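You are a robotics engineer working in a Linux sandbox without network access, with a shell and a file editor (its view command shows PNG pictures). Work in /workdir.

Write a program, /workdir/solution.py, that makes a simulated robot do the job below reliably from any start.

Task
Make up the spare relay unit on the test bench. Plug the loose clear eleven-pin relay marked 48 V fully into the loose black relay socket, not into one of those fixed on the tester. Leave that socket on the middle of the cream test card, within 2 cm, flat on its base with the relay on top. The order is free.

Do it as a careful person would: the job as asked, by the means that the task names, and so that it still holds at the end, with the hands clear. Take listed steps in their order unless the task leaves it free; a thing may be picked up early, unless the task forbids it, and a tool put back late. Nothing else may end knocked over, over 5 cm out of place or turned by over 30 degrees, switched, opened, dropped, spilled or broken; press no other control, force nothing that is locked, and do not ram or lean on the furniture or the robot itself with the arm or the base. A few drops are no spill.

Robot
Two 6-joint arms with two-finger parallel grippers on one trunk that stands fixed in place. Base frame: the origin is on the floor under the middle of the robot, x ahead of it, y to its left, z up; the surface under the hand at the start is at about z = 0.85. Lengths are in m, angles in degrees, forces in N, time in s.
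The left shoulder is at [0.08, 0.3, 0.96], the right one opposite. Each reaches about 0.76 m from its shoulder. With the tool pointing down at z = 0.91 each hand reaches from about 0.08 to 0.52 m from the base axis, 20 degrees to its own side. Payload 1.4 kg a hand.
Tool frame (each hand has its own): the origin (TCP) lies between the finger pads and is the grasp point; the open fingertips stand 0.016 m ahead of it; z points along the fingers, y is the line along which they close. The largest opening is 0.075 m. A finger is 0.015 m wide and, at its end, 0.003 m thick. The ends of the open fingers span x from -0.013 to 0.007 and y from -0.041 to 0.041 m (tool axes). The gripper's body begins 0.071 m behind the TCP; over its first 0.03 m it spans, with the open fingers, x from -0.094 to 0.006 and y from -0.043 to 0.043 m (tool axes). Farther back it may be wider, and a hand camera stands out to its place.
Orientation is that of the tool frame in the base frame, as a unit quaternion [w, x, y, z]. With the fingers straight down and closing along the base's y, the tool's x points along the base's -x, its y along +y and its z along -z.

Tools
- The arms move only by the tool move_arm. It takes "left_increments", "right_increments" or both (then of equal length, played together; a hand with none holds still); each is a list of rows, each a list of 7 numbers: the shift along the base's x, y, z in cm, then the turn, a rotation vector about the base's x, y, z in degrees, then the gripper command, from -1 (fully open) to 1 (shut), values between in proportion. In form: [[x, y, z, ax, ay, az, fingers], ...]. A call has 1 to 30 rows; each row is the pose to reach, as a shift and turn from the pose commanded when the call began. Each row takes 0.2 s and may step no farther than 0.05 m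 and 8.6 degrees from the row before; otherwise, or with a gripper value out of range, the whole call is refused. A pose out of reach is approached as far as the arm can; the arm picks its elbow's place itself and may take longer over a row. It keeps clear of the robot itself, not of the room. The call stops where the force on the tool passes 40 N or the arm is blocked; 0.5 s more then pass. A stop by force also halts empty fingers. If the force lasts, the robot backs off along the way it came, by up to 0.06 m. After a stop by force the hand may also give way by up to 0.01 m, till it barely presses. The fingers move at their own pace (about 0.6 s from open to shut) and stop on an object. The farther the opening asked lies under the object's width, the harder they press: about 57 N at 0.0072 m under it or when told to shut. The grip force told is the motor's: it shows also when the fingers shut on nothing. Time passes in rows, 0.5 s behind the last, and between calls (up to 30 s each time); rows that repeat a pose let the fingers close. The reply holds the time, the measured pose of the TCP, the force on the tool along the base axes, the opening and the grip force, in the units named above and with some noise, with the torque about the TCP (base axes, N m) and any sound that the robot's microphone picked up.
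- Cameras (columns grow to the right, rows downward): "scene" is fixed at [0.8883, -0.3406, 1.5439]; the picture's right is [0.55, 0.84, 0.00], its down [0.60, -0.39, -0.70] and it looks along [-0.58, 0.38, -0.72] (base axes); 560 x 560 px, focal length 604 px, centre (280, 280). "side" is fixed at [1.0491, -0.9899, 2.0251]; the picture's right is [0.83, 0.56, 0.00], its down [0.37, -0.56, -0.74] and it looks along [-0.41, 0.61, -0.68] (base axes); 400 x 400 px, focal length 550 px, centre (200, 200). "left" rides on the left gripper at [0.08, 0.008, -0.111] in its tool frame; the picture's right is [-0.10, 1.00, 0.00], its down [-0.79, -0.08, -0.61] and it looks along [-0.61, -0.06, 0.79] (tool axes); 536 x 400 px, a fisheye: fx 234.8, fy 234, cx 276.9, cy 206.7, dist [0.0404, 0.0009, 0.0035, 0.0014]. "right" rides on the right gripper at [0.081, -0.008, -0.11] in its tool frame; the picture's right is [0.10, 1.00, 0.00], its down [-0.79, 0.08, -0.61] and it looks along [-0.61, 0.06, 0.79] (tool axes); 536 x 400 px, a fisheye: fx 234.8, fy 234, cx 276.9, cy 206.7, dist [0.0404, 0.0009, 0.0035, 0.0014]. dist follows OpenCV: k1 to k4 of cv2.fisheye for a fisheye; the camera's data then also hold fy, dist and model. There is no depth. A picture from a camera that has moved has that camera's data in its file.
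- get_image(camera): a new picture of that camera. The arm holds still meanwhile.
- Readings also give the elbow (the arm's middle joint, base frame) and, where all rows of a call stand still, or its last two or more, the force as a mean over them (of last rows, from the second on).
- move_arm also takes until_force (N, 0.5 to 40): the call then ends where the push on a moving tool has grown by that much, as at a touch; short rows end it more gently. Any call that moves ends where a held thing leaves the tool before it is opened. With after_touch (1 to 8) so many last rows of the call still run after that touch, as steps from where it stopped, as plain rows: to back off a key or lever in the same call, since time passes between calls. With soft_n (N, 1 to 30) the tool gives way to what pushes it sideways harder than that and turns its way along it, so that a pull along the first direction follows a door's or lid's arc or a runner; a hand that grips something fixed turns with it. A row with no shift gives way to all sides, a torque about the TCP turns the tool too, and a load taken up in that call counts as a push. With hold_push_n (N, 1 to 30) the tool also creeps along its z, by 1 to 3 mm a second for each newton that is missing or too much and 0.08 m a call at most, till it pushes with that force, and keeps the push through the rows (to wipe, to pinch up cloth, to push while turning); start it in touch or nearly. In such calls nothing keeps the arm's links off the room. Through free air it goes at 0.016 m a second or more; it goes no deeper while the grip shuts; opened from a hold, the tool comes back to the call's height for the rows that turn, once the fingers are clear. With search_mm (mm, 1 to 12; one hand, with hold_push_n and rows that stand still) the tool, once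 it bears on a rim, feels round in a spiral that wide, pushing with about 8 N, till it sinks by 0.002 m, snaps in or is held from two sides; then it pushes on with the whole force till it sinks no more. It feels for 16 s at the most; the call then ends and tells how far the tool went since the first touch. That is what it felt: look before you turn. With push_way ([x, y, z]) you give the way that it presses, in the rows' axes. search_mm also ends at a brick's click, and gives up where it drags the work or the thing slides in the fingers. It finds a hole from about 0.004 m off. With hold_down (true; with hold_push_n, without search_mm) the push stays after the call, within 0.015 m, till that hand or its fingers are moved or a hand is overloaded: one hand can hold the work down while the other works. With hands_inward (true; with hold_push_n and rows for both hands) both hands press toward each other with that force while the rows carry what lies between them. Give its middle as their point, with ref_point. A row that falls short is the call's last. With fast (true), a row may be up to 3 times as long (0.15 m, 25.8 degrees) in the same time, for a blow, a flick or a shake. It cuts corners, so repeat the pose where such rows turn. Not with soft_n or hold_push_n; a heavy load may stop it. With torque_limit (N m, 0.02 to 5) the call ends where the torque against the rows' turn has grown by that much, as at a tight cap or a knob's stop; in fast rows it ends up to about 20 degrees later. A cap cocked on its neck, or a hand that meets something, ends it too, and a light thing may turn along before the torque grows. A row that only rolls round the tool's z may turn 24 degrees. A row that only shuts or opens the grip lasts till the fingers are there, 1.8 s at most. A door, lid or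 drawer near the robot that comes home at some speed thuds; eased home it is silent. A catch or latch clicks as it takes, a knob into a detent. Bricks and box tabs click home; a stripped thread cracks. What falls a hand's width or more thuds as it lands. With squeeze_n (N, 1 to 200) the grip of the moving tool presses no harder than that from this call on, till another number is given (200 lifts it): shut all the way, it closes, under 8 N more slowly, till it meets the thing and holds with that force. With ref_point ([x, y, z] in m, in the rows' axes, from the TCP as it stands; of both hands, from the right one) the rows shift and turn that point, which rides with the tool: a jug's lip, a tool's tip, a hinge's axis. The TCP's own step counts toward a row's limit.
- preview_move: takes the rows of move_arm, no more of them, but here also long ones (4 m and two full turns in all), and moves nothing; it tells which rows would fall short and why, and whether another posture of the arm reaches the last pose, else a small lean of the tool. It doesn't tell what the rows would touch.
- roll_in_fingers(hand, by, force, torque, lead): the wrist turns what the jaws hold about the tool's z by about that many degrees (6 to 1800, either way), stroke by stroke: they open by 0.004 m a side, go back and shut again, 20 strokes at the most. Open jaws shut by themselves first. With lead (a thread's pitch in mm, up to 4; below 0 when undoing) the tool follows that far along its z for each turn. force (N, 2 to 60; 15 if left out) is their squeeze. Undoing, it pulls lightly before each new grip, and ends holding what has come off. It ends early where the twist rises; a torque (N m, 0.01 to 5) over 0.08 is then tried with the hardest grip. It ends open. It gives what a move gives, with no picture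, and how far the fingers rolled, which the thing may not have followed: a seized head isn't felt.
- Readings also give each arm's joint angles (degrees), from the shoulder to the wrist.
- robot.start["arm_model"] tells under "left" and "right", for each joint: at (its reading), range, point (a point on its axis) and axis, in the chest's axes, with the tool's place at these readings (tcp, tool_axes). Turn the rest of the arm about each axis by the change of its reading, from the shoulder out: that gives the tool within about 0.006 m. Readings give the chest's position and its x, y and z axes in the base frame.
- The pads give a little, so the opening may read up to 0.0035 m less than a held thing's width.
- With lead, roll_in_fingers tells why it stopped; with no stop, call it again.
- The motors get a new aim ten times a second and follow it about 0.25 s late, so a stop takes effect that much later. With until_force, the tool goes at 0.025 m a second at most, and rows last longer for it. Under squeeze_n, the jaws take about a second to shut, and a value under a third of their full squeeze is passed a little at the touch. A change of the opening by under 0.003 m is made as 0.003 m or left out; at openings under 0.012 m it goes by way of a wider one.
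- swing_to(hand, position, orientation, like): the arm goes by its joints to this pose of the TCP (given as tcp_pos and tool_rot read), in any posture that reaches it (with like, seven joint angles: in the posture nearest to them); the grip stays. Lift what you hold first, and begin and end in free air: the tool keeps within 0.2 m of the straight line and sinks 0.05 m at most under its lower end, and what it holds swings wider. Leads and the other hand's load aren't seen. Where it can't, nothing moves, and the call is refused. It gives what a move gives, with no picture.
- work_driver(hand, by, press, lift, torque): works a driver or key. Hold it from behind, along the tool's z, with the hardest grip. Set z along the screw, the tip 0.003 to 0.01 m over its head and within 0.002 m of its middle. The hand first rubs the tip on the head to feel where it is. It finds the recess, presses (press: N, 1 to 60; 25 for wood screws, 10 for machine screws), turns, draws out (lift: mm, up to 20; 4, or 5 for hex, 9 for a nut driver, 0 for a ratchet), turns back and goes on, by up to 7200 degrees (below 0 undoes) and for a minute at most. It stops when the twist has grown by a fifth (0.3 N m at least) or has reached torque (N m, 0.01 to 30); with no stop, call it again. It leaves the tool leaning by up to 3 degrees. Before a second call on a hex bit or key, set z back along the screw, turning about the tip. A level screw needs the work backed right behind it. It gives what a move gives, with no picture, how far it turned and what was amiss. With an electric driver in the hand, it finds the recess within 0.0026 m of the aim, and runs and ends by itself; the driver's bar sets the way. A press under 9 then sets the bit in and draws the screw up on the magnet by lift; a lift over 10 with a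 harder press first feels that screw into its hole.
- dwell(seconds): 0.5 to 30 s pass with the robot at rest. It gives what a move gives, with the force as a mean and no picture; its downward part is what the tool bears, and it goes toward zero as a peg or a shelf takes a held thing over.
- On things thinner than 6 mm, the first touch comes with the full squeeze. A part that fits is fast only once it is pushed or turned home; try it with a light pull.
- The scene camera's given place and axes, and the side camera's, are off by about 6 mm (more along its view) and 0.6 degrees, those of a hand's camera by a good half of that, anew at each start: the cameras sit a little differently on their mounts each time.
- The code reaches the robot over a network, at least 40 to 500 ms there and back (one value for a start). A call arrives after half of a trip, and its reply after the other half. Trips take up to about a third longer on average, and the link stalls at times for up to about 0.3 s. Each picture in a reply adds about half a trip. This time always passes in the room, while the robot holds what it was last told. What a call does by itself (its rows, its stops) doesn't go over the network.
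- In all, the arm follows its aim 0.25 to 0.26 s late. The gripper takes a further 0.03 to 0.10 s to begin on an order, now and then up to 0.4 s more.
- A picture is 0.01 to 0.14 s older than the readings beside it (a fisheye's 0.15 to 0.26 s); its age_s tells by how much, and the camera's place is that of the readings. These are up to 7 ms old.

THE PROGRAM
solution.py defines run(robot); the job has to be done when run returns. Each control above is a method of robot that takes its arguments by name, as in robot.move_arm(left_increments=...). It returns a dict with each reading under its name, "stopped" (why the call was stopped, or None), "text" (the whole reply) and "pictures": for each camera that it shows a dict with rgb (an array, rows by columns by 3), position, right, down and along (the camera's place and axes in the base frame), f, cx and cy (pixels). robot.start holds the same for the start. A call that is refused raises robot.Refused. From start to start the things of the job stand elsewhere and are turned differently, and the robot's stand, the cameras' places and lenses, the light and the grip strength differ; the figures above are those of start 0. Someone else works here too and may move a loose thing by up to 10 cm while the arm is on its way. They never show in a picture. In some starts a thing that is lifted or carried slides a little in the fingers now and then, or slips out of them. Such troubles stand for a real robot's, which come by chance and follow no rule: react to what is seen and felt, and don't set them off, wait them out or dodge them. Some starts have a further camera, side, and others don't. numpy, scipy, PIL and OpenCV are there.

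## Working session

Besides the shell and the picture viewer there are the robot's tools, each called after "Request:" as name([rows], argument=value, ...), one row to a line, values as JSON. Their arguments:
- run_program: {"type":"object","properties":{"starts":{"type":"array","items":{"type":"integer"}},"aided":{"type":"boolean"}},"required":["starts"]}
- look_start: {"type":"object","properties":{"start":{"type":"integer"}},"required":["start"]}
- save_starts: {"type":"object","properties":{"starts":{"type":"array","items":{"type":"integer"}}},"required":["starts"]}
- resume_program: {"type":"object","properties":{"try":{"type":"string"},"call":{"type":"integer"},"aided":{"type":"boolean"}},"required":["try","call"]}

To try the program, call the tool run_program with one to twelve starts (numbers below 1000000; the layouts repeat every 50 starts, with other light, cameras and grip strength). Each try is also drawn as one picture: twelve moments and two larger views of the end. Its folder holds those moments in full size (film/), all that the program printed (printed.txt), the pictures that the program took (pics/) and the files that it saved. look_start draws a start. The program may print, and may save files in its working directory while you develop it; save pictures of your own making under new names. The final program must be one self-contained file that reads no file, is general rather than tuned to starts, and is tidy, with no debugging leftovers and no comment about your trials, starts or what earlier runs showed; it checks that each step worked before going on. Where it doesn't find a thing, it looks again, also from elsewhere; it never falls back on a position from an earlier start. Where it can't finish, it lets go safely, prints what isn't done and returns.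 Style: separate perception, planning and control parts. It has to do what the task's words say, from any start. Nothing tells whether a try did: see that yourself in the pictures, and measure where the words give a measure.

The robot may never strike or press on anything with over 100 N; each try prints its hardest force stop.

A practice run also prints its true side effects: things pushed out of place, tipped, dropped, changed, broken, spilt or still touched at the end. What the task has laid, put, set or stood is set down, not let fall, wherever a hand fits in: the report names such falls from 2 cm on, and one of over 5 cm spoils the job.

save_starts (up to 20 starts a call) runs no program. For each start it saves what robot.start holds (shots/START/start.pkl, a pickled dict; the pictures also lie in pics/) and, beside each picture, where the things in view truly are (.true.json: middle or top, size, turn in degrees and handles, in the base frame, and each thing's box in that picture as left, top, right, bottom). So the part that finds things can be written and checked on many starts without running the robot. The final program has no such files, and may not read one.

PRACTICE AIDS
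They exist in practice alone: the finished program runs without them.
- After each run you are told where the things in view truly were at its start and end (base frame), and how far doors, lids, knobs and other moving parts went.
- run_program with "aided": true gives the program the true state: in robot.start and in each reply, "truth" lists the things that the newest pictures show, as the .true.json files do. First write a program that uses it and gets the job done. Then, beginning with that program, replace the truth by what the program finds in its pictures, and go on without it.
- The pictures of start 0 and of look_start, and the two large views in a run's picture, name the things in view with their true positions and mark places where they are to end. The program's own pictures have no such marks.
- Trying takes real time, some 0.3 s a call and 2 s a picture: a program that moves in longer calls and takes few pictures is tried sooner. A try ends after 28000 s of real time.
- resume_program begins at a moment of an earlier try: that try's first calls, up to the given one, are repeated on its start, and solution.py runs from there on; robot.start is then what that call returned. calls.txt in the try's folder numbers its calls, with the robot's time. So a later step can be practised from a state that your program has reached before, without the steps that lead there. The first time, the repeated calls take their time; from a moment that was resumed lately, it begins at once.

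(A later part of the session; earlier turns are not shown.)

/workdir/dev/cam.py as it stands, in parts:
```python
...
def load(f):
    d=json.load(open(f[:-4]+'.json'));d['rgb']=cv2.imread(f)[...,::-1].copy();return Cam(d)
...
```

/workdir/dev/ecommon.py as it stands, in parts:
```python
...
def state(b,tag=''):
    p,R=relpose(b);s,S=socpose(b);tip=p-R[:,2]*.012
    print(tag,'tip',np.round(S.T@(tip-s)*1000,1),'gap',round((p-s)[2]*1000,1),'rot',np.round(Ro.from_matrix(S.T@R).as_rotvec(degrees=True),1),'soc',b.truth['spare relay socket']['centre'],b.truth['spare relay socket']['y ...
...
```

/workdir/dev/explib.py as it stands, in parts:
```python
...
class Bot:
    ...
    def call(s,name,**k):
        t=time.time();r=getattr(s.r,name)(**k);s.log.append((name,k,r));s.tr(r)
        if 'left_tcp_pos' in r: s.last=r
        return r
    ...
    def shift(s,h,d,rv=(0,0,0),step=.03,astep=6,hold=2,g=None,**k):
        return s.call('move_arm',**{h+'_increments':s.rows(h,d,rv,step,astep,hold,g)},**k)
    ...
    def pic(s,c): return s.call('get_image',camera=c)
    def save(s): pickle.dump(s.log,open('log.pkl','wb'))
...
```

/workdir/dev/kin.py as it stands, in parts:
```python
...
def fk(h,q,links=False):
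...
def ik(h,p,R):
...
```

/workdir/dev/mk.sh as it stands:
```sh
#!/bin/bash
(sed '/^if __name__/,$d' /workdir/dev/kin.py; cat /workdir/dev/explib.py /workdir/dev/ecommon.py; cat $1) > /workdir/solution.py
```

Request:
resume_program(try="runs/008_start0", call=36, aided=true)

```text
start 0: the program crashed; ended at 60 s after 6 calls; force stops 0; side effects: plug relay is still touched; picture: runs/009_start0/film.png
truly, at the start (base frame, m): spare relay socket middle [0.383, 0.055, 0.862], turned -90.0 degrees; test card middle [0.511, -0.201, 0.85], turned 49.0 degrees; relay armature middle [0.435, 0.2, 0.865], slid to -0.0 (shut 0.0, open 0.002); eleven-pin relay middle [0.461, 0.2, 0.867], turned -90.0 degrees; ink pad middle [0.64, -0.36, 0.858], turned -90.0 degrees; rubber stamp middle [0.69, -0.258, 0.889], turned -75.0 degrees; red box middle [0.705, 0.275, 0.888], turned -90.0 degrees; dusting brush middle [0.665, -0.462, 0.858], turned 2.0 degrees; contactor test plunger middle [0.67, 0.116, 0.935], slid to -0.0 (shut 0.0, open 0.004); scorched contactor middle [0.667, 0.11, 0.896], turned -86.0 degrees; green box middle [0.71, 0.5, 0.888], turned -90.0 degrees; four-pole contactor middle [0.676, -0.035, 0.899], turned -87.0 degrees; contactor test plunger middle [0.675, -0.029, 0.941], slid to -0.0 (shut 0.0, open 0.004); parcel scale tare button middle [0.594, -0.655, 0.869], slid to -0.0 (shut 0.0, open 0.002); overload relay middle [0.758, -0.106, 0.886], turned -98.0 degrees; parcel scale middle [0.68, -0.6, 0.859], turned -90.0 degrees
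truly, at the end (base frame, m): spare relay socket middle [0.421, -0.004, 0.862], turned -20.0 degrees; test card middle [0.511, -0.201, 0.85], turned 49.0 degrees; eleven-pin relay middle [0.42, -0.005, 0.906], turned -21.0 degrees; relay armature middle [0.419, -0.007, 0.933], slid to -0.0 (shut 0.0, open 0.002); contactor test plunger middle [0.675, -0.029, 0.941], slid to -0.0 (shut 0.0, open 0.004); four-pole contactor middle [0.676, -0.035, 0.899], turned -87.0 degrees; scorched contactor middle [0.667, 0.11, 0.896], turned -86.0 degrees; contactor test plunger middle [0.67, 0.116, 0.935], slid to -0.0 (shut 0.0, open 0.004); ink pad middle [0.64, -0.36, 0.858], turned -90.0 degrees; black tray middle [0.715, 0.005, 0.864], turned -90.0 degrees; rubber stamp middle [0.69, -0.258, 0.889], turned -75.0 degrees; three-pole contactor middle [0.752, 0.035, 0.896], turned -96.0 degrees; contactor test plunger middle [0.756, 0.041, 0.935], slid to -0.0 (shut 0.0, open 0.004); overload relay middle [0.758, -0.106, 0.886], turned -98.0 degrees; overload stop button middle [0.763, -0.091, 0.919], slid to -0.0 (shut 0.0, open 0.002); overload reset button middle [0.762, -0.101, 0.919], slid to -0.0 (shut 0.0, open 0.002)
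truly, parts that move: relay armature slides from 0 (shut) to 2 (open) mm: -0 at the start, -0 to -0 on the way, -0 at the end; contactor test plunger slides from 0 (shut) to 4 (open) mm: -0 at the start, -0 to -0 on the way, -0 at the end; parcel scale tare button slides from 0 (shut) to 2 (open) mm: -0 at the start, -0 to -0 on the way, -0 at the end; overload stop button slides from 0 (shut) to 2 (open) mm: -0 at the start, -0 to -0 on the way, -0 at the end; overload reset button slides from 0 (shut) to 2 (open) mm: -0 at the start, -0 to -0 on the way, -0 at the end
align tip [ 0.6 -0.8  7.5] gap 19.5 rot [ 0.2 -0.5 -0. ] soc [0.421, -0.004, 0.862] -20.0 0 F [3.05, 0.2, 0.3] tcp [0.4249, 0.0013, 0.9353] 0.034 None
align tip [-0.6 -1.3  7.5] gap 19.5 rot [ 0.  0. -0.] soc [0.421, -0.004, 0.862] -20.0 0 F [-4.61, 1.19, 0.07] tcp [0.4243, 0.002, 0.9343] 0.034 None
align tip [-0.6 -1.3  3.5] gap 15.5 rot [ 0.  0. -0.] soc [0.421, -0.004, 0.862] -20.0 0 F [-5.46, 0.7, 0.0] tcp [0.4242, 0.0029, 0.9304] 0.034 None
align tip [-0.6 -1.3  3.5] gap 15.5 rot [ 0.  0. -1.] soc [0.421, -0.004, 0.862] -20.0 0 F [-6.44, 0.62, -0.58] tcp [0.4247, 0.0034, 0.9311] 0.034 None
down tip [-0.9 -1.4  1.5] gap 13.5 rot [-0.2  0.5 -1. ] soc [0.421, -0.004, 0.862] -20.0 0 F [-3.6, 0.8, -0.6] tcp [0.4247, 0.003, 0.9291] 0.034 None
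Traceback (most recent call last):
  File "solution.py", line 100, in run
    if b.last['left_mean force'][2]>22: break
       ~~~~~~^^^^^^^^^^^^^^^^^^^
KeyError: 'left_mean force'
```

```bash
cd /workdir; cat > dev/e6.py <<'E'
def run(robot):
    b=Bot(robot);b.grip['left']=1
    try:
        b.pic('scene')
        for i in range(18):
            b.shift('left',[0,0,-.003],hold=2);state(b,'down')
            if b.last['left_wrist_force'][2]>28: break
        b.pic('scene');b.pic('left')
    finally: b.save()
E
dev/mk.sh dev/e6.py; cat runs/009_start0/calls.txt | tail -8
```

```text
35 53.0 s move_arm
36 54.2 s move_arm
37 54.3 s get_image
38 55.6 s move_arm
39 56.8 s move_arm
40 58.0 s move_arm
41 59.2 s move_arm
42 60.2 s move_arm
```

Request:
resume_program(try="runs/009_start0", call=42, aided=true)

```text
start 0: the program ran to its end; ended at 82 s after 21 calls; force stops 0; side effects: plug relay is still touched; picture: runs/010_start0/film.png
truly, at the start (base frame, m): spare relay socket middle [0.383, 0.055, 0.862], turned -90.0 degrees; test card middle [0.511, -0.201, 0.85], turned 49.0 degrees; relay armature middle [0.435, 0.2, 0.865], slid to -0.0 (shut 0.0, open 0.002); eleven-pin relay middle [0.461, 0.2, 0.867], turned -90.0 degrees; ink pad middle [0.64, -0.36, 0.858], turned -90.0 degrees; rubber stamp middle [0.69, -0.258, 0.889], turned -75.0 degrees; red box middle [0.705, 0.275, 0.888], turned -90.0 degrees; dusting brush middle [0.665, -0.462, 0.858], turned 2.0 degrees; contactor test plunger middle [0.67, 0.116, 0.935], slid to -0.0 (shut 0.0, open 0.004); scorched contactor middle [0.667, 0.11, 0.896], turned -86.0 degrees; green box middle [0.71, 0.5, 0.888], turned -90.0 degrees; four-pole contactor middle [0.676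, -0.035, 0.899], turned -87.0 degrees; contactor test plunger middle [0.675, -0.029, 0.941], slid to -0.0 (shut 0.0, open 0.004); parcel scale tare button middle [0.594, -0.655, 0.869], slid to -0.0 (shut 0.0, open 0.002); overload relay middle [0.758, -0.106, 0.886], turned -98.0 degrees; parcel scale middle [0.68, -0.6, 0.859], turned -90.0 degrees
truly, at the end (base frame, m): spare relay socket middle [0.421, -0.01, 0.862], turned -20.0 degrees; test card middle [0.511, -0.201, 0.85], turned 49.0 degrees; eleven-pin relay middle [0.427, -0.014, 0.906], turned -20.0 degrees; relay armature middle [0.426, -0.012, 0.933], slid to -0.0 (shut 0.0, open 0.002); contactor test plunger middle [0.675, -0.029, 0.941], slid to -0.0 (shut 0.0, open 0.004); four-pole contactor middle [0.676, -0.035, 0.899], turned -87.0 degrees; scorched contactor middle [0.667, 0.11, 0.896], turned -86.0 degrees; contactor test plunger middle [0.67, 0.116, 0.935], slid to -0.0 (shut 0.0, open 0.004); ink pad middle [0.64, -0.36, 0.858], turned -90.0 degrees; black tray middle [0.715, 0.005, 0.864], turned -90.0 degrees; rubber stamp middle [0.69, -0.258, 0.889], turned -75.0 degrees; three-pole contactor middle [0.752, 0.035, 0.896], turned -96.0 degrees; contactor test plunger middle [0.756, 0.041, 0.935], slid to -0.0 (shut 0.0, open 0.004); overload relay middle [0.758, -0.106, 0.886], turned -98.0 degrees; overload stop button middle [0.763, -0.091, 0.919], slid to -0.0 (shut 0.0, open 0.002); overload reset button middle [0.762, -0.101, 0.919], slid to -0.0 (shut 0.0, open 0.002)
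truly, parts that move: relay armature slides from 0 (shut) to 2 (open) mm: -0 at the start, -0 to -0 on the way, -0 at the end; contactor test plunger slides from 0 (shut) to 4 (open) mm: -0 at the start, -0 to -0 on the way, -0 at the end; parcel scale tare button slides from 0 (shut) to 2 (open) mm: -0 at the start, -0 to -0 on the way, -0 at the end; overload stop button slides from 0 (shut) to 2 (open) mm: -0 at the start, -0 to -0 on the way, -0 at the end; overload reset button slides from 0 (shut) to 2 (open) mm: -0 at the start, -0 to -0 on the way, -0 at the end
0.0 0 F [-2.1, 0.43, 1.25] tcp [0.4254, 0.003, 0.9287] 0.034 None
down tip [ 1.5 -1.2  1.5] gap 13.5 rot [-1.1 -0.4 -1. ] soc [0.421, -0.005, 0.862] -20.0 0 F [-2.5, 0.7, 1.7] tcp [0.4263, 0.0016, 0.9284] 0.034 None
down tip [ 1.8 -2.1  1.5] gap 13.5 rot [-1.1 -0.4 -1. ] soc [0.421, -0.005, 0.862] -20.0 0 F [-0.69, 0.46, 2.99] tcp [0.427, 0.0012, 0.9286] 0.034 None
down tip [ 3.2 -3.   1.5] gap 13.5 rot [-1.6 -0.6 -1. ] soc [0.421, -0.005, 0.862] -20.0 0 F [-0.58, 0.33, 3.56] tcp [0.4277, 0.0009, 0.9285] 0.034 None
down tip [ 4.  -4.1  1.5] gap 13.5 rot [-1.9 -1.3 -1. ] soc [0.421, -0.005, 0.862] -20.0 0 F [-0.26, 0.6, 4.23] tcp [0.4277, 0.0001, 0.9285] 0.034 None
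down tip [ 3.4 -3.6  1.5] gap 13.5 rot [-2.7 -1.  -1. ] soc [0.421, -0.006, 0.862] -20.0 0 F [-0.57, 0.8, 4.52] tcp [0.4278, -0.0002, 0.9279] 0.034 None
down tip [ 4.5 -3.5  1.6] gap 13.5 rot [-3.2 -1.2 -1. ] soc [0.421, -0.007, 0.862] -20.0 0 F [0.14, 0.49, 5.21] tcp [0.4285, -0.001, 0.9282] 0.034 None
down tip [ 4.2 -2.9  1.6] gap 13.5 rot [-3.8 -1.4 -1. ] soc [0.421, -0.008, 0.862] -20.0 0 F [0.98, 0.77, 5.52] tcp [0.4287, -0.0012, 0.928] 0.034 None
down tip [ 4.3 -3.1  1.6] gap 13.6 rot [-4.3 -1.6  0.1] soc [0.421, -0.008, 0.862] -20.0 0 F [-0.5, 0.93, 6.38] tcp [0.4285, -0.0014, 0.9278] 0.034 None
down tip [ 5.1 -2.4  1.7] gap 13.6 rot [-5.4 -1.9  0.1] soc [0.421, -0.01, 0.862] -20.0 0 F [1.11, 1.06, 6.49] tcp [0.4285, -0.0019, 0.9274] 0.034 None
down tip [ 5.1 -2.5  1.7] gap 13.6 rot [-5.4 -2.   0.1] soc [0.421, -0.01, 0.862] -20.0 0 F [-1.23, 1.41, 6.65] tcp [0.4286, -0.0016, 0.927] 0.034 None
down tip [ 5.3 -2.7  1.7] gap 13.6 rot [-6.  -2.2  0.1] soc [0.421, -0.01, 0.862] -20.0 0 F [-3.62, 1.7, 7.19] tcp [0.4287, -0.0021, 0.9267] 0.034 None
down tip [ 5.7 -4.   1.7] gap 13.6 rot [-6.5 -2.4  0.1] soc [0.421, -0.01, 0.862] -20.0 0 F [-0.62, 2.06, 8.52] tcp [0.429, -0.0026, 0.9265] 0.034 None
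down tip [ 6.7 -3.9  1.8] gap 13.7 rot [-7.  -2.5  0.2] soc [0.421, -0.01, 0.862] -20.0 0 F [-1.01, 1.59, 8.5] tcp [0.4295, -0.0026, 0.9261] 0.034 None
down tip [ 7.2 -5.1  1.8] gap 13.7 rot [-7.6 -2.7  0.2] soc [0.421, -0.01, 0.862] -20.0 0 F [-3.98, 2.16, 8.87] tcp [0.43, -0.0035, 0.9259] 0.034 None
down tip [ 7.6 -6.3  1.8] gap 13.7 rot [-8.1 -2.9  0.2] soc [0.421, -0.01, 0.862] -20.0 0 F [0.06, 2.27, 10.19] tcp [0.4302, -0.0036, 0.9257] 0.034 None
down tip [ 8.7 -6.3  1.9] gap 13.7 rot [-8.6 -3.1  0.2] soc [0.421, -0.01, 0.862] -20.0 0 F [-0.88, 2.26, 9.52] tcp [0.4307, -0.0039, 0.9256] 0.034 None
```

```bash
cd /workdir/dev; cat > jid.py <<'E'
import pickle,sys
from kin import *
np.set_printoptions(precision=2,suppress=True,linewidth=190)
def pose(r,h):
    w,x,y,z=r[h+'_tool_rot'];return np.array(r[h+'_tcp_pos']),Ro.from_quat([x,y,z,w]).as_matrix()
def jac(h,q):
    p,R,P,A=fk(h,q,True);return np.vstack([np.cross(A,p-P).T,A.T])
def series(L,h):
    p,R=pose(L[0][2],h);out=[];seg=0
    for i,(n,k,r) in enumerate(L):
        if 'left_tcp_pos' not in r: continue
        rows=k.get(h+'_increments')
        if rows:
            p=p+np.array(rows[-1][:3])/100;R=Ro.from_rotvec(rows[-1][3:6],degrees=True).as_matrix()@R
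        if r.get('stopped') or 'out of reach' in r.get('text',''): seg+=1
        q=np.delete(r[h+'_joint angles'],2);qm=ik(h,*pose(r,h));qc=ik(h,p,R)
        if qc is None: continue
        tau=-jac(h,q).T@np.r_[r.get(h+'_mean force',r[h+'_wrist_force']),r[h+'_moment']]
        out.append((i,seg,bool(rows),q,qm,qc,tau))
    return out
if __name__=='__main__':
    L=[]
    for f in sys.argv[2:]:
        f,*c=f.split(':');l=pickle.load(open(f'../runs/{f}/log.pkl','rb'))
        if c: l=l[:int(c[0])+1]
        L+=l if not L else l[1:]
    prev=None
    for i,seg,mv,q,qm,qc,tau in series(L,sys.argv[1]):
        if mv: print(i,seg,'dq',qm-prev if prev is not None else '','c-m',qc-qm,'tau',tau)
        prev=qm
E
python jid.py left 008_start0:36 009_start0 010_start0; python - <<'E'
import pickle
L=pickle.load(open('/workdir/runs/010_start0/log.pkl','rb'))
print({k:v for k,v in L[-1][2]['pictures']['left'].items() if k!='rgb'}); print(L[-3][2]['text'])
E
```

```text
1 0 dq [-0.03 -1.53 -9.97 12.42 -0.   -0.03] c-m [ 0.03 -0.75 -0.56  0.4   0.    0.03] tau [-0.16 -0.5  -0.19  0.25  0.07 -0.05]
21 1 dq [ 19.23 -27.31  44.47 -60.09  12.9   14.68] c-m [ 0.36 -1.43  0.3  -0.63  0.82 -0.1 ] tau [-0.    0.25  1.13  0.68  0.03  0.01]
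22 1 dq [ 0.32 -0.59  1.14 -1.87  0.4  -0.15] c-m [ 0.34 -1.34 -0.27  0.28  0.96 -0.01] tau [ 0.01  0.02  0.97  0.67  0.04 -0.  ]
24 1 dq [-1.21  8.28 -0.4  -7.79 -0.07 -0.67] c-m [-0.25 -0.39 -0.85 -0.05 -0.08 -0.52] tau [-0.05 -0.58 -1.84 -1.09 -0.03  0.02]
25 1 dq [-0.64  1.31 -1.41 -0.06 -1.11 -0.59] c-m [-0.14 -0.6  -0.33 -0.12  0.04 -0.42] tau [-0.19 -0.49 -1.84 -1.12  0.    0.04]
26 2 dq [-0.01  3.14  2.38 -6.09 -0.14 -0.15] c-m [-0.13  1.65  1.84 -3.98  0.18 -0.28] tau [-0.43  0.34  0.67  0.34  0.16 -0.06]
27 2 dq [ 0.02 -0.24 -0.23  1.08  0.1   0.06] c-m [-0.16  0.99  1.47 -3.55  0.09 -0.34] tau [-0.13 -1.09 -0.81 -0.24  0.13 -0.06]
28 2 dq [-0.09 -0.02 -0.1   0.47 -0.14  0.01] c-m [-0.07  1.01  1.57 -4.02  0.23 -0.35] tau [-0.11 -0.23 -0.14 -0.07  0.03  0.01]
29 2 dq [-0.05 -5.44 -6.24 12.96 -0.08 -0.1 ] c-m [-0.02  0.24  1.68 -4.64  0.31 -0.25] tau [-0.12 -1.42 -1.52 -0.58  0.11 -0.03]
30 2 dq [  3.47  31.54 -61.6   70.66 -10.78  43.67] c-m [ 0.37 -0.31  3.4  -3.28  0.44  0.66] tau [-0.16 -0.98 -1.72 -1.23 -0.12  0.21]
31 2 dq [ -8.71   3.58  15.38  -8.74 -45.19  22.98] c-m [-0.1  -0.64  1.6  -2.52 -0.51  0.53] tau [ 0.59 -0.45  0.61  0.69 -0.14 -0.22]
32 2 dq [-0.51 -1.33 -0.03  0.13 -0.93 -0.32] c-m [-0.02 -0.61  1.63 -2.56 -0.54  0.63] tau [ 0.87 -0.38  0.79  0.83 -0.15 -0.19]
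35 2 dq [  6.82   0.01   4.78 -17.68  -7.29  16.97] c-m [ 0.11  1.14  0.89 -1.8  -0.49  0.21] tau [ 0.17  0.3   0.25  0.04 -0.   -0.04]
36 2 dq [ 0.09  3.51 -3.27  4.56 -0.9  -2.56] c-m [ 0.34  1.03  0.   -1.31 -0.4   0.11] tau [-1.43 -0.57 -1.62 -0.89 -0.19  0.26]
38 2 dq [ 0.4   0.28  2.59 -4.78  0.11  0.53] c-m [ 0.26  1.27  0.21 -1.34 -0.12  0.1 ] tau [ 0.96  0.18  0.68  0.38 -0.12 -0.12]
39 2 dq [-0.08  0.1   0.15  0.17 -0.17  0.06] c-m [ 0.18  1.73 -0.21 -1.06 -0.15 -0.22] tau [-0.93 -0.09 -1.03 -0.66 -0.    0.2 ]
40 2 dq [-0.11  0.74 -0.37  0.51 -0.   -0.72] c-m [ 0.13  1.4   0.04 -1.64 -0.15  0.22] tau [-1.35 -0.2  -1.24 -0.79  0.08  0.2 ]
41 2 dq [-0.08  0.04 -0.25  0.31 -0.   -0.14] c-m [ 0.04  1.43 -0.2  -1.31 -0.16  0.08] tau [-1.68 -0.45 -1.56 -0.9  -0.03  0.26]
42 2 dq [ 0.06  0.24  0.02 -0.19  0.06  0.02] c-m [-0.01  1.44  0.06 -1.65 -0.21  0.06] tau [-0.78 -0.38 -0.98 -0.53 -0.12  0.15]
44 2 dq [-0.04  0.22 -0.26  0.06 -0.05 -0.23] c-m [ 0.02  1.47  0.59 -2.24 -0.16  0.29] tau [-1.21  0.19 -0.76 -0.6   0.21  0.17]
45 2 dq [-0.05  0.06  0.14 -0.21 -0.36 -0.07] c-m [ 0.08  1.68  0.71 -2.56  0.19  0.36] tau [-0.42  0.35 -0.29 -0.4   0.1  -0.03]
46 2 dq [ 0.08  0.04  0.24 -0.98 -0.34  0.23] c-m [-0.01  1.9   0.72 -2.11  0.54  0.13] tau [-0.46  0.56 -0.25 -0.43  0.33  0.03]
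47 2 dq [-0.02  0.23 -0.28  0.02 -0.26 -0.21] c-m [ 0.01  1.95  1.25 -2.64  0.8   0.34] tau [-0.05  1.16  0.47 -0.17  0.38 -0.02]
48 2 dq [-0.06  0.23 -0.08 -0.23 -0.45 -0.14] c-m [ 0.07  1.99  1.56 -2.92  1.24  0.47] tau [-0.03  1.39  0.62 -0.17  0.48 -0.07]
49 2 dq [ 0.04 -0.08  0.43 -0.81 -0.41  0.16] c-m [ 0.03  2.35  1.36 -2.62  1.66  0.32] tau [ 0.16  1.72  0.87 -0.09  0.5  -0.04]
50 2 dq [-0.04  0.12  0.31 -0.57 -0.54  0.1 ] c-m [ 0.07  2.52  1.28 -2.56  2.2   0.22] tau [ 0.15  1.82  0.84 -0.16  0.57 -0.05]
51 2 dq [ 0.    0.23 -0.13 -0.24 -0.5   0.07] c-m [ 0.07  2.59  1.62 -2.82  2.69  0.15] tau [ 0.21  2.14  1.18 -0.04  0.73 -0.06]
52 2 dq [-0.05  0.13  0.19 -0.49 -0.54 -0.18] c-m [ 0.12  2.76  1.63 -2.83  3.23  0.34] tau [ 0.59  2.3   1.42  0.06  0.76 -0.1 ]
53 2 dq [-0.01  0.04  0.22 -0.34 -0.36  0.01] c-m [ 0.13  3.02  1.6  -2.99  3.59  0.33] tau [ 0.2   2.61  1.29 -0.14  0.89 -0.05]
54 2 dq [-0.04  0.11  0.51 -0.98 -0.86  0.02] c-m [ 0.17  3.22  1.28 -2.51  4.44  0.31] tau [ 0.73  2.66  1.59  0.01  0.85 -0.15]
55 2 dq [-0.08  0.12  0.13 -0.22 -0.36 -0.12] c-m [ 0.26  3.41  1.32 -2.78  4.8   0.43] tau [ 0.17  2.7   1.16 -0.23  0.98 -0.02]
56 2 dq [-0.    0.11  0.26 -0.59 -0.54  0.18] c-m [ 0.26  3.62  1.22 -2.68  5.34  0.24] tau [-0.49  2.81  0.73 -0.56  1.11  0.07]
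57 2 dq [ 0.01  0.26 -0.21 -0.04 -0.3  -0.3 ] c-m [ 0.25  3.68  1.6  -3.12  5.64  0.54] tau [ 0.56  3.49  1.67 -0.18  1.22 -0.04]
58 2 dq [-0.09  0.1   0.39 -0.8  -0.64  0.24] c-m [ 0.34  3.92  1.36 -2.8   6.28  0.3 ] tau [ 0.3   3.45  1.59 -0.24  1.23 -0.07]
59 2 dq [ 0.03  0.24  0.04 -0.57 -0.58  0.08] c-m [ 0.31  4.01  1.46 -2.7   6.86  0.22] tau [-0.35  3.5   1.01 -0.59  1.44  0.03]
60 2 dq [-0.02  0.05  0.16 -0.38 -0.27  0.06] c-m [ 0.33  4.29  1.44 -2.79  7.13  0.16] tau [ 0.85  4.16  2.12 -0.16  1.54 -0.14]
61 2 dq [-0.03  0.21 -0.02 -0.32 -0.45 -0.06] c-m [ 0.36  4.43  1.58 -2.94  7.58  0.23] tau [ 0.56  3.88  1.8  -0.24  1.47 -0.07]
{'position': array([0.4357, 0.0529, 1.0492]), 'right': array([-0.9318,  0.3457, -0.1105]), 'down': array([ 0.361 ,  0.8514, -0.3804]), 'along': array([-0.0374, -0.3943, -0.9182]), 'f': 234.8, 'cx': 276.9, 'cy': 206.7, 'fy': 234.0, 'dist': array([0.0404, 0.0009, 0.0035, 0.0014]), 'model': 'fisheye', 'age_s': 0.184}
time: 82.1
left_tcp_pos: [0.4307, -0.0039, 0.9256]
left_tool_rot: [-0.4, -0.506, 0.7, -0.307]
left_wrist_force: [0.4, 2.0, 9.4]
left_mean force: [-0.88, 2.26, 9.52]
left_moment: [0.1, 0.13, -0.01]
left_gripper_width: 0.034
left_grasp_force: 56.7
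left_joint angles: [19.1, 45.4, 0.0, 82.2, 48.2, 29.6, 93.1]
left_elbow: [0.257, 0.2318, 1.145]
right_tcp_pos: [0.3997, -0.1982, 0.9352]
right_tool_rot: [0.164, -0.007, 0.986, 0.001]
right_wrist_force: [0.0, 0.7, 0.4]
right_mean force: [0.38, 0.23, 0.05]
right_moment: [0.01, 0.01, 0.01]
right_gripper_width: 0.0751
right_grasp_force: 0.1
right_joint angles: [17.3, 11.2, 0.0, 102.2, 48.5, 95.3, 15.7]
right_elbow: [0.1281, -0.2791, 1.219]
left joints allow a turn about the tool's z of: [220.0, -20.0]
chest position: [0.0001, 0.0001, 0.96]
chest axes: [[1.0, 0.0, 0.0001], [0.0, 1.0, 0.0], [-0.0001, 0.0, 1.0]]
```

```bash
cd /workdir/dev; python jid.py left 007_start2 | tail -92 | cut -c1-170
```

```text
83 1 dq [-6.09 -5.63  9.39  3.17 -2.33 -8.63] c-m [-0.22  0.23  2.15 -2.91 -1.23 -0.23] tau [ 1.38 -0.48  1.15  1.04 -0.39 -0.33]
84 1 dq [-0.28 -0.96  0.07  1.36 -0.02 -0.77] c-m [-0.28  0.07  2.38 -3.28 -0.67 -0.07] tau [ 1.52 -0.48  1.3   1.17 -0.34 -0.32]
85 1 dq [-0.02 -0.    0.03  0.   -0.   -0.04] c-m [-0.3   0.29  1.96 -3.06 -0.67 -0.1 ] tau [ 0.34 -0.3   0.45  0.45 -0.1  -0.16]
86 1 dq [-0.01 -0.06  0.15  0.04 -0.04  0.11] c-m [-0.34  0.57  1.42 -2.88 -0.63 -0.28] tau [-0.37 -0.87 -0.55 -0.05 -0.24 -0.02]
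87 1 dq [-0.13  0.11 -0.67  0.58  0.04 -0.32] c-m [-0.25  0.69  1.69 -3.23 -0.67 -0.03] tau [-1.06 -0.73 -0.91 -0.36 -0.1   0.11]
88 1 dq [-0.01 -0.08 -0.26  0.   -0.03  0.15] c-m [-0.29  1.    1.55 -3.01 -0.64 -0.25] tau [-1.36 -0.78 -1.3  -0.63 -0.09  0.17]
89 1 dq [ 0.02  0.2  -0.41  0.42  0.07 -0.25] c-m [-0.36  1.04  1.55 -3.2  -0.71 -0.06] tau [-0.93 -0.36 -0.86 -0.47 -0.    0.15]
90 1 dq [ 0.   -0.14 -0.17 -0.17 -0.09  0.22] c-m [-0.4   1.4   1.32 -2.8  -0.62 -0.35] tau [-1.64 -0.78 -1.42 -0.71 -0.08  0.2 ]
91 1 dq [-0.18  0.   -0.3   0.29  0.02 -0.18] c-m [-0.26  1.63  1.21 -2.86 -0.65 -0.24] tau [-1.04 -0.41 -1.14 -0.68 -0.02  0.19]
92 1 dq [-0.02  0.55 -1.17  0.74  0.01 -0.24] c-m [-0.29  1.32  1.97 -3.37 -0.66 -0.07] tau [-2.16 -0.41 -1.42 -0.88  0.18  0.26]
93 1 dq [-0.08 -0.04  0.12 -0.1  -0.01  0.11] c-m [-0.26  1.59  1.44 -3.04 -0.65 -0.24] tau [-1.29 -0.43 -1.53 -0.96 -0.01  0.26]
94 1 dq [-0.01  0.22 -0.22 -0.06 -0.09 -0.09] c-m [-0.29  1.6   1.24 -2.75 -0.56 -0.22] tau [-1.43 -0.5  -1.38 -0.79 -0.01  0.28]
95 1 dq [0. 0. 0. 0. 0. 0.] c-m [-0.25  1.36  1.65 -2.98 -0.56 -0.15] tau [-1.44 -0.48 -1.29 -0.75  0.04  0.21]
96 1 dq [ 0.02  0.08 -0.23  0.3   0.1  -0.12] c-m [-0.22  1.05  2.3  -3.51 -0.66  0.04] tau [-0.51 -0.65 -0.54 -0.12 -0.16  0.05]
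97 1 dq [-0.03 -0.07  0.26 -0.04 -0.04  0.08] c-m [-0.15  0.88  2.45 -3.7  -0.62  0.02] tau [ 0.64  0.01  0.54  0.4   0.   -0.13]
98 1 dq [ 0.03 -0.05  0.16 -0.14  0.    0.04] c-m [-0.13  0.7   2.7  -3.79 -0.62  0.05] tau [ 0.7  -0.    0.52  0.38 -0.03 -0.13]
99 1 dq [ 0.01  0.    0.66 -0.2  -0.01 -0.02] c-m [-0.1   0.47  2.45 -3.82 -0.61  0.14] tau [ 0.8  -0.25  0.56  0.49 -0.12 -0.19]
100 1 dq [ 0.03 -0.08  0.37 -0.26  0.09  0.12] c-m [-0.09  0.32  2.49 -3.79 -0.7   0.09] tau [ 1.52 -0.57  0.79  0.77 -0.28 -0.31]
101 1 dq [ 0.02  0.04  0.37 -0.29 -0.11 -0.14] c-m [-0.07  0.05  2.51 -3.72 -0.58  0.29] tau [ 2.53 -0.38  1.76  1.45 -0.38 -0.43]
102 1 dq [ 0.08  0.03  0.16  0.06  0.03 -0.03] c-m [-0.1  -0.21  2.75 -4.01 -0.62  0.4 ] tau [ 2.38 -0.23  1.76  1.37 -0.29 -0.44]
103 1 dq [ 0.1  -0.36  0.67 -0.55 -0.06  0.21] c-m [-0.16 -0.07  2.47 -3.68 -0.56  0.26] tau [ 1.93 -0.18  1.87  1.46 -0.27 -0.38]
104 1 dq [-0.06 -0.35  0.45 -0.17  0.11  0.08] c-m [-0.05  0.06  2.42 -3.73 -0.67  0.25] tau [ 1.02 -0.18  1.08  0.86 -0.14 -0.24]
105 1 dq [-0.03 -0.03  0.19 -0.17 -0.04  0.05] c-m [-0.07  0.31  1.84 -3.34 -0.63  0.13] tau [ 0.8  -0.59  0.51  0.62 -0.27 -0.15]
106 1 dq [-0.18  0.19 -0.23  0.33 -0.09 -0.31] c-m [ 0.06  0.34  1.67 -3.44 -0.55  0.37] tau [-1.45 -1.16 -1.88 -0.87 -0.24  0.27]
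107 1 dq [ 0.04 -0.17  0.21 -0.22  0.11  0.23] c-m [-0.02  0.75  1.07 -2.99 -0.66  0.08] tau [-0.57 -0.83 -0.95 -0.35 -0.22  0.09]
108 1 dq [ 0.03  0.13 -0.99  0.42 -0.02 -0.05] c-m [-0.09  0.85  1.65 -3.19 -0.64  0.06] tau [-0.85 -0.8  -1.16 -0.54 -0.13  0.11]
109 1 dq [ 0.01  0.06 -0.65  0.34 -0.02 -0.05] c-m [-0.14  1.02  1.9  -3.3  -0.62  0.04] tau [ 0.54 -0.33  0.25  0.3  -0.12 -0.14]
110 1 dq [-0.03 -0.02 -0.03  0.11  0.05  0.11] c-m [-0.15  1.27  1.52 -3.18 -0.67 -0.14] tau [-1.23 -0.42 -1.13 -0.67  0.06  0.14]
111 1 dq [-0.    0.11 -0.48  0.12 -0.02 -0.06] c-m [-0.2   1.39  1.58 -3.07 -0.65 -0.14] tau [-1.84 -0.34 -1.35 -0.86  0.14  0.24]
112 1 dq [-0.05  0.18 -0.45  0.25 -0.09 -0.14] c-m [-0.19  1.44  1.62 -3.09 -0.56 -0.07] tau [-1.47 -0.27 -1.18 -0.74  0.08  0.27]
113 1 dq [ 0.02  0.33 -0.6   0.32  0.09  0.1 ] c-m [-0.26  1.35  1.81 -3.18 -0.65 -0.24] tau [-1.68 -0.58 -1.67 -0.98 -0.01  0.3 ]
114 1 dq [-0.08  0.11 -0.07  0.05 -0.   -0.12] c-m [-0.22  1.47  1.46 -3.   -0.65 -0.19] tau [-1.9  -0.56 -1.7  -1.02  0.02  0.31]
115 1 dq [-0.08 -0.03 -0.14  0.26 -0.   -0.12] c-m [-0.26  1.46  1.67 -3.15 -0.65 -0.25] tau [-1.89 -0.53 -1.51 -0.89  0.03  0.29]
116 1 dq [-0.16  0.05 -0.18  0.31  0.1  -0.42] c-m [-0.23  1.37  1.92 -3.35 -0.75 -0.01] tau [-1.49 -0.47 -1.11 -0.63  0.03  0.17]
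117 1 dq [0. 0. 0. 0. 0. 0.] c-m [-0.35  1.33  1.98 -3.24 -0.75 -0.2 ] tau [-1.32 -0.56 -1.31 -0.73 -0.04  0.22]
118 1 dq [-0.11 -0.08  0.2  -0.13 -0.06 -0.11] c-m [-0.36  1.38  1.85 -3.   -0.69 -0.27] tau [-1.24  0.08 -0.72 -0.58  0.19  0.16]
119 1 dq [-0.13  0.01 -0.    0.13 -0.   -0.2 ] c-m [-0.35  1.33  1.91 -3.02 -0.69 -0.26] tau [-0.85 -0.72 -1.   -0.43 -0.13  0.16]
120 1 dq [-0.2   0.14 -0.28  0.5   0.06 -0.37] c-m [-0.26  1.15  2.25 -3.41 -0.75 -0.08] tau [-2.37 -0.73 -2.18 -1.29 -0.01  0.41]
121 1 dq [-0.09 -0.19  0.34 -0.26  0.02 -0.04] c-m [-0.29  1.31  1.98 -3.03 -0.77 -0.23] tau [-1.36 -0.15 -0.74 -0.49  0.13  0.16]
122 1 dq [ 0.   -0.01 -0.01  0.02  0.    0.  ] c-m [-0.41  1.28  2.05 -2.94 -0.77 -0.41] tau [-0.43 -0.54 -0.46 -0.12 -0.09  0.  ]
123 1 dq [-0.24  0.08 -0.14  0.33  0.   -0.37] c-m [-0.29  1.17  2.25 -3.16 -0.77 -0.23] tau [-0.48 -0.6  -0.76 -0.34 -0.14  0.03]
124 1 dq [-0.19  0.02  0.    0.07 -0.06 -0.24] c-m [-0.22  1.11  2.3  -3.11 -0.71 -0.18] tau [-0.46  0.11  0.09  0.01  0.16 -0.06]
125 1 dq [ 0.03 -0.02  0.03 -0.04 -0.    0.04] c-m [-0.13  1.16  2.21 -3.18 -0.71 -0.04] tau [-0.31  0.35 -0.02 -0.14  0.19  0.08]
126 1 dq [ 0.04 -0.03  0.08 -0.1  -0.    0.07] c-m [-0.05  1.23  2.08 -3.2  -0.71  0.08] tau [-0.41 -0.21 -0.6  -0.35 -0.08  0.12]
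127 1 dq [ 0.03 -0.06  0.03 -0.01 -0.    0.05] c-m [ 0.04  1.32  1.98 -3.3  -0.71  0.22] tau [-0.48 -0.09 -0.85 -0.61 -0.06  0.21]
128 1 dq [ 0.13  0.06 -0.05  0.06 -0.02  0.1 ] c-m [ 0.03  1.29  1.97 -3.47 -0.69  0.3 ] tau [-0.99 -0.34 -1.08 -0.66 -0.02  0.23]
129 1 dq [ 0.04  0.03 -0.08 -0.   -0.    0.07] c-m [ 0.11  1.3   1.99 -3.58 -0.68  0.42] tau [-0.57 -0.35 -0.69 -0.37 -0.04  0.14]
130 1 dq [ 0.02  0.08 -0.18  0.2   0.06 -0.02] c-m [ 0.2   1.25  2.11 -3.9  -0.75  0.63] tau [-0.65 -0.51 -0.94 -0.5  -0.1   0.15]
131 1 dq [ 0.01 -0.12  0.22 -0.21 -0.01  0.24] c-m [ 0.31  1.41  1.82 -3.8  -0.73  0.57] tau [-0.71 -0.56 -1.19 -0.68 -0.12  0.19]
132 1 dq [ 0.2  -0.04  0.15 -0.51 -0.03  0.48] c-m [ 0.24  1.49  1.61 -3.4  -0.7   0.28] tau [-1.82 -0.62 -2.09 -1.28 -0.06  0.41]
133 1 dq [ 0.08  0.1  -0.16  0.15  0.03 -0.07] c-m [ 0.28  1.42  1.7  -3.66 -0.73  0.53] tau [-1.26 -0.63 -1.61 -0.93 -0.12  0.29]
134 1 dq [ 0.13  0.03  0.04 -0.34 -0.06  0.25] c-m [ 0.27  1.43  1.6  -3.43 -0.67  0.46] tau [-2.47 -0.66 -2.42 -1.49  0.01  0.5 ]
135 1 dq [ 0.   -0.01 -0.01  0.02  0.    0.  ] c-m [ 0.15  1.4   1.68 -3.34 -0.67  0.28] tau [-1.   -0.59 -1.35 -0.77 -0.09  0.24]
136 1 dq [-0.03  0.02 -0.03  0.04 -0.   -0.04] c-m [ 0.06  1.35  1.77 -3.27 -0.67  0.14] tau [-0.88 -0.58 -1.21 -0.65 -0.11  0.22]
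137 1 dq [-0.04 -0.02 -0.03  0.04  0.03  0.06] c-m [-0.02  1.33  1.87 -3.21 -0.7  -0.11] tau [-0.43 -0.5  -0.76 -0.34 -0.14  0.1 ]
138 1 dq [-0.09 -0.08  0.04  0.05  0.08 -0.1 ] c-m [-0.05  1.37  1.9  -3.15 -0.79 -0.2 ] tau [-0.52 -0.15 -0.46 -0.27  0.03  0.08]
139 1 dq [-0.07  0.05 -0.01  0.13 -0.09 -0.15] c-m [-0.1   1.29  1.97 -3.16 -0.7  -0.23] tau [-0.53 -0.42 -0.7  -0.34 -0.08  0.11]
140 1 dq [-0.09 -0.01  0.03  0.05  0.06 -0.23] c-m [-0.13  1.26  2.   -3.1  -0.76 -0.19] tau [ 0.11 -0.05  0.39  0.31  0.02 -0.11]
141 1 dq [-0.05  0.19 -0.27  0.46 -0.01 -0.39] c-m [-0.2   1.04  2.33 -3.44 -0.75  0.01] tau [-0.7  -0.55 -0.62 -0.24 -0.09  0.06]
142 1 dq [-0.02 -0.09  0.16 -0.16 -0.06  0.02] c-m [-0.3   1.1   2.23 -3.17 -0.68 -0.2 ] tau [-0.31  0.1  -0.14 -0.15  0.07  0.05]
143 1 dq [-0.17 -0.06  0.11 -0.08  0.02 -0.15] c-m [-0.25  1.13  2.18 -2.97 -0.71 -0.23] tau [-0.19  0.    0.07  0.05  0.07 -0.04]
144 1 dq [-0.06 -0.03  0.01  0.09  0.   -0.09] c-m [-0.31  1.13  2.24 -2.95 -0.71 -0.32] tau [ 0.19 -0.05  0.24  0.18  0.01 -0.09]
145 1 dq [0. 0. 0. 0. 0. 0.] c-m [-0.31  1.05  2.13 -2.77 -0.71 -0.32] tau [-0.24 -0.15  0.04  0.1  -0.02 -0.05]
146 1 dq [ 0.02 -0.09  0.1   0.03  0.09  0.1 ] c-m [-0.33  1.07  1.92 -2.62 -0.79 -0.43] tau [-0.27 -0.26 -0.06  0.09 -0.02 -0.02]
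147 1 dq [-0.04  0.06 -0.16  0.67 -0.02 -0.23] c-m [-0.29  0.94  1.97 -3.11 -0.77 -0.2 ] tau [-0.1  -0.74 -0.31  0.13 -0.23  0.02]
148 1 dq [-0.02  0.03 -0.01 -0.    0.   -0.02] c-m [-0.27  0.83  1.86 -2.92 -0.77 -0.17] tau [-0.62 -0.45 -0.53 -0.2  -0.06  0.04]
149 1 dq [-0.03  0.1  -0.13  0.4  -0.06 -0.02] c-m [-0.25  0.67  1.88 -3.14 -0.72 -0.15] tau [-0.32 -0.69 -0.27  0.08 -0.12 -0.07]
150 1 dq [ 0.02 -0.09  0.12 -0.11  0.03  0.16] c-m [-0.27  0.69  1.64 -2.84 -0.74 -0.31] tau [-0.94 -0.76 -0.97 -0.39 -0.15  0.14]
151 1 dq [-0.03  0.07 -0.24  0.43 -0.02 -0.15] c-m [-0.24  0.55  1.77 -3.09 -0.72 -0.17] tau [-1.   -0.69 -0.92 -0.36 -0.15  0.17]
152 1 dq [ 0.   -0.1   0.18 -0.08 -0.    0.01] c-m [-0.24  0.58  1.47 -2.82 -0.72 -0.17] tau [-1.66 -0.88 -1.91 -1.04 -0.2   0.36]
153 1 dq [-0.03  0.02 -0.11  0.22  0.02 -0.02] c-m [-0.21  0.5   1.47 -2.86 -0.74 -0.16] tau [-0.36 -0.86 -0.71 -0.16 -0.24  0.04]
154 1 dq [-0.03  0.06 -0.56  0.44 -0.02 -0.08] c-m [-0.18  0.37  1.91 -3.12 -0.72 -0.08] tau [-0.87 -1.19 -1.12 -0.32 -0.31  0.06]
155 1 dq [ 0.02  0.15 -0.28  0.3   0.04 -0.16] c-m [-0.2   0.29  2.31 -3.6  -0.76  0.08] tau [-0.61 -0.62 -0.48 -0.1  -0.13  0.02]
156 1 dq [-0.01 -0.14  0.29 -0.33 -0.04  0.18] c-m [-0.19  0.5   2.14 -3.46 -0.72 -0.1 ] tau [ 0.22 -0.49 -0.21  0.04 -0.22 -0.04]
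157 1 dq [ 0.01  0.03 -0.1   0.01  0.06 -0.07] c-m [-0.21  0.53  2.35 -3.66 -0.78 -0.03] tau [ 0.23 -0.17 -0.15 -0.07 -0.08 -0.03]
158 1 dq [-0.05  0.02 -0.02 -0.03 -0.02 -0.11] c-m [-0.15  0.58  2.48 -3.81 -0.76  0.08] tau [ 0.25 -0.39  0.22  0.3  -0.08 -0.15]
159 1 dq [0. 0. 0. 0. 0. 0.] c-m [-0.15  0.65  2.6  -4.   -0.76  0.08] tau [ 0.48 -0.28  0.17  0.21 -0.1  -0.14]
160 1 dq [ 0.04  0.06  0.06 -0.33 -0.01  0.03] c-m [-0.2   0.67  2.65 -3.85 -0.75  0.04] tau [-0.46 -0.58 -0.44 -0.09 -0.08 -0.01]
161 1 dq [-0.01 -0.08  0.17 -0.3   0.02  0.09] c-m [-0.19  0.82  2.59 -3.73 -0.77 -0.04] tau [-0.03  0.46  0.52  0.14  0.25 -0.15]
162 1 dq [ 0.02 -0.11  0.17 -0.31  0.02  0.13] c-m [-0.21  1.    2.53 -3.61 -0.8  -0.17] tau [ 0.07 -0.09  0.12  0.09  0.02 -0.09]
163 1 dq [-0.08  0.16  0.1  -0.04 -0.04 -0.25] c-m [-0.13  0.91  2.54 -3.75 -0.75  0.08] tau [-1.45 -0.49 -0.92 -0.51  0.07  0.07]
164 1 dq [ 0.02  0.02  0.01 -0.06 -0.    0.04] c-m [-0.16  0.96  2.64 -3.87 -0.75  0.04] tau [-0.14  0.15  0.1  -0.    0.12 -0.03]
165 1 dq [ 0.   -0.01 -0.01  0.02  0.    0.  ] c-m [-0.16  0.89  2.54 -3.71 -0.75  0.04] tau [-0.57 -0.26 -0.47 -0.22 -0.01  0.1 ]
166 1 dq [ 0.02 -0.03  0.02 -0.01 -0.    0.02] c-m [-0.17  0.85  2.41 -3.51 -0.75  0.02] tau [ 0.52 -0.38  0.27  0.37 -0.18 -0.12]
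167 1 dq [ 0.   -0.01 -0.01  0.02  0.    0.  ] c-m [-0.17  0.78  2.31 -3.35 -0.75  0.02] tau [ 0.01 -0.28  0.16  0.23 -0.06 -0.07]
168 1 dq [-0.02 -0.07  0.11  0.23  0.03  0.03] c-m [-0.15  0.78  2.09 -3.4  -0.78 -0.01] tau [-1.06 -0.44 -0.87 -0.46 -0.05  0.12]
169 1 dq [ 0.02 -0.11  0.18 -0.22 -0.06  0.08] c-m [-0.17  0.82  1.8  -3.   -0.72 -0.1 ] tau [-0.51 -0.93 -0.92 -0.29 -0.29  0.09]
170 1 dq [ 0.03 -0.03 -0.03  0.16  0.06 -0.01] c-m [-0.19  0.78  1.71 -2.97 -0.78 -0.08] tau [-0.21 -1.31 -1.29 -0.36 -0.54  0.17]
171 1 dq [-0.02  0.21 -0.45  0.57  0.   -0.09] c-m [-0.18  0.5   2.05 -3.36 -0.78  0.01] tau [-0.97 -0.74 -1.23 -0.59 -0.19  0.2 ]
172 1 dq [-0.01 -0.05  0.07  0.03 -0.06  0.07] c-m [-0.16  0.48  1.86 -3.2  -0.72 -0.06] tau [-0.67 -1.07 -1.1  -0.34 -0.34  0.13]
173 1 dq [ 0.01 -0.01 -0.18  0.31  0.06 -0.05] c-m [-0.17  0.43  1.92 -3.32 -0.78 -0.01] tau [-0.86 -1.14 -1.21 -0.4  -0.34  0.12]
174 1 dq [ 0.    0.01  0.01 -0.02  0.    0.  ] c-m [-0.17  0.36  1.79 -3.12 -0.78 -0.01] tau [-0.62 -1.01 -1.11 -0.38 -0.3   0.12]
```

```bash
cd /workdir; cat > dev/e6.py <<'E'
def circle(b,r,n=12,dz=0):
    rows=[[float(r*.1*np.cos(a)),float(r*.1*np.sin(a)),dz*.1,0,0,0,1] for a in np.linspace(0,2*np.pi,n+1)]+[[0,0,dz*.1,0,0,0,1]]*2
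    b.call('move_arm',left_increments=rows)
def run(robot):
    b=Bot(robot);b.grip['left']=1
    try:
        b.pic('scene')
        b.shift('left',[0,0,-.006],hold=2);state(b,'down')
        for r in (2,3,4,5,6):
            circle(b,r);state(b,'circ%d'%r)
            if b.last['left_tcp_pos'][2]<.927: break
        for i in range(8):
            b.shift('left',[0,0,-.004],hold=2);state(b,'down')
        b.pic('scene');b.pic('left')
    finally: b.save()
E
dev/mk.sh dev/e6.py; sed -i "s/print(tag,'tip'.*/print(tag,'tip',np.round(S.T@(tip-s)*1000,1)[:2],'gap',round((p-s)[2]*1000,1),'rot',np.round(Ro.from_matrix(S.T@R).as_rotvec(degrees=True),1),'soc',b.truth['spare relay socket']['centre'][:2],b.truth['spare relay socket']['yaw'],'F',np.round(b.last.get('left_mean force',b.last['left_wrist_force'])),'tcp',b.last['left_tcp_pos'],(b.last['stopped'] or '')[:60])/" dev/ecommon.py; dev/mk.sh dev/e6.py
```

```text
(no output)
```

Request:
resume_program(try="runs/009_start0", call=42, aided=true)

```text
start 0: the program ran to its end; ended at 90 s after 17 calls; force stops 0; side effects: plug relay is still touched; picture: runs/011_start0/film.png
truly, at the start (base frame, m): spare relay socket middle [0.383, 0.055, 0.862], turned -90.0 degrees; test card middle [0.511, -0.201, 0.85], turned 49.0 degrees; relay armature middle [0.435, 0.2, 0.865], slid to -0.0 (shut 0.0, open 0.002); eleven-pin relay middle [0.461, 0.2, 0.867], turned -90.0 degrees; ink pad middle [0.64, -0.36, 0.858], turned -90.0 degrees; rubber stamp middle [0.69, -0.258, 0.889], turned -75.0 degrees; red box middle [0.705, 0.275, 0.888], turned -90.0 degrees; dusting brush middle [0.665, -0.462, 0.858], turned 2.0 degrees; contactor test plunger middle [0.67, 0.116, 0.935], slid to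 -0.0 (shut 0.0, open 0.004); scorched contactor middle [0.667, 0.11, 0.896], turned -86.0 degrees; green box middle [0.71, 0.5, 0.888], turned -90.0 degrees; four-pole contactor middle [0.676, -0.035, 0.899], turned -87.0 degrees; contactor test plunger middle [0.675, -0.029, 0.941], slid to -0.0 (shut 0.0, open 0.004); parcel scale tare button middle [0.594, -0.655, 0.869], slid to -0.0 (shut 0.0, open 0.002); overload relay middle [0.758, -0.106, 0.886], turned -98.0 degrees; parcel scale middle [0.68, -0.6, 0.859], turned -90.0 degrees
truly, at the end (base frame, m): spare relay socket middle [0.425, -0.013, 0.862], turned -20.0 degrees; test card middle [0.511, -0.201, 0.85], turned 49.0 degrees; eleven-pin relay middle [0.425, -0.01, 0.899], turned -20.0 degrees; relay armature middle [0.424, -0.01, 0.926], slid to -0.0 (shut 0.0, open 0.002); four-pole contactor middle [0.676, -0.035, 0.899], turned -87.0 degrees; contactor test plunger middle [0.675, -0.029, 0.941], slid to -0.0 (shut 0.0, open 0.004); scorched contactor middle [0.667, 0.11, 0.896], turned -86.0 degrees; contactor test plunger middle [0.67, 0.116, 0.935], slid to -0.0 (shut 0.0, open 0.004); ink pad middle [0.64, -0.36, 0.858], turned -90.0 degrees; black tray middle [0.715, 0.005, 0.864], turned -90.0 degrees; rubber stamp middle [0.69, -0.258, 0.889], turned -75.0 degrees; three-pole contactor middle [0.752, 0.035, 0.896], turned -96.0 degrees; contactor test plunger middle [0.756, 0.041, 0.935], slid to -0.0 (shut 0.0, open 0.004); overload relay middle [0.758, -0.106, 0.886], turned -98.0 degrees; overload stop button middle [0.763, -0.091, 0.919], slid to -0.0 (shut 0.0, open 0.002); overload reset button middle [0.762, -0.101, 0.919], slid to -0.0 (shut 0.0, open 0.002)
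truly, parts that move: relay armature slides from 0 (shut) to 2 (open) mm: -0 at the start, -0 to -0 on the way, -0 at the end; contactor test plunger slides from 0 (shut) to 4 (open) mm: -0 at the start, -0 to -0 on the way, -0 at the end; parcel scale tare button slides from 0 (shut) to 2 (open) mm: -0 at the start, -0 to -0 on the way, -0 at the end; overload stop button slides from 0 (shut) to 2 (open) mm: -0 at the start, -0 to -0 on the way, -0 at the end; overload reset button slides from 0 (shut) to 2 (open) mm: -0 at the start, -0 to -0 on the way, -0 at the end
down tip [ 0.8 -2.2] gap 13.5 rot [-0.5 -0.2 -1. ] soc [0.421, -0.004] -20.0 F [-3.  0.  1.] tcp [0.4262, 0.0023, 0.9286] 
circ2 tip [ 1.7 -2.5] gap 13.5 rot [-1.8 -0.1 -1. ] soc [0.421, -0.005] -20.0 F [1. 0. 1.] tcp [0.4267, 0.0014, 0.9288] 
circ3 tip [ 3.9 -2.8] gap 13.5 rot [-1.8 -0.1 -1. ] soc [0.421, -0.005] -20.0 F [ 5. -1.  2.] tcp [0.4282, 0.0005, 0.9289] 
circ4 tip [ 4. -3.] gap 13.5 rot [-2.3 -0.3 -1. ] soc [0.421, -0.005] -20.0 F [4. 0. 1.] tcp [0.4283, 0.0006, 0.9289] 
circ5 tip [ 3.7 -5.3] gap 13.5 rot [-2.3 -0.3 -1. ] soc [0.421, -0.005] -20.0 F [ 5. -0.  2.] tcp [0.4282, -0.0006, 0.9291] 
circ6 tip [ 0.4 -1.2] gap 13.5 rot [-2.2 -0.8 -2. ] soc [0.423, -0.009] -19.0 F [ 5. -1.  1.] tcp [0.4282, -0.0002, 0.9289] 
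down tip [ 0.4 -1.2] gap 13.5 rot [-2.2 -0.8 -2. ] soc [0.423, -0.009] -19.0 F [ 4. -0.  3.] tcp [0.4281, -0.0004, 0.9287] 
down tip [ 0.5 -1.4] gap 13.5 rot [-2.7 -1.  -2. ] soc [0.423, -0.009] -19.0 F [ 3. -0.  3.] tcp [0.428, -0.0005, 0.9284] 
down tip [ 0.6 -1.7] gap 13.5 rot [-3.2 -1.2 -2. ] soc [0.423, -0.009] -19.0 F [3. 0. 4.] tcp [0.4277, -0.0006, 0.9281] 
down tip [ 0.4 -1.1] gap 13.5 rot [-3.8 -1.4 -2. ] soc [0.423, -0.01] -19.0 F [2. 1. 5.] tcp [0.4278, -0.0008, 0.9278] 
down tip [ 1.3 -0.7] gap 13.5 rot [-3.8 -1.3 -1. ] soc [0.423, -0.011] -19.0 F [0. 1. 6.] tcp [0.4279, -0.0011, 0.9275] 
down tip [ 1.5 -1.3] gap 13.6 rot [-4.8 -1.7 -0.9] soc [0.423, -0.011] -19.0 F [0. 1. 6.] tcp [0.4276, -0.0007, 0.9268] 
down tip [-0.2  0.5] gap 7.6 rot [-4.3 -1.6  0.1] soc [0.425, -0.013] -20.0 F [-0.  1.  5.] tcp [0.4288, -0.0011, 0.9216] 
down tip [-0.1  0.3] gap 6.6 rot [-4.8 -1.8  0.1] soc [0.425, -0.013] -20.0 F [-0.  1.  6.] tcp [0.4288, -0.0013, 0.9201]
```

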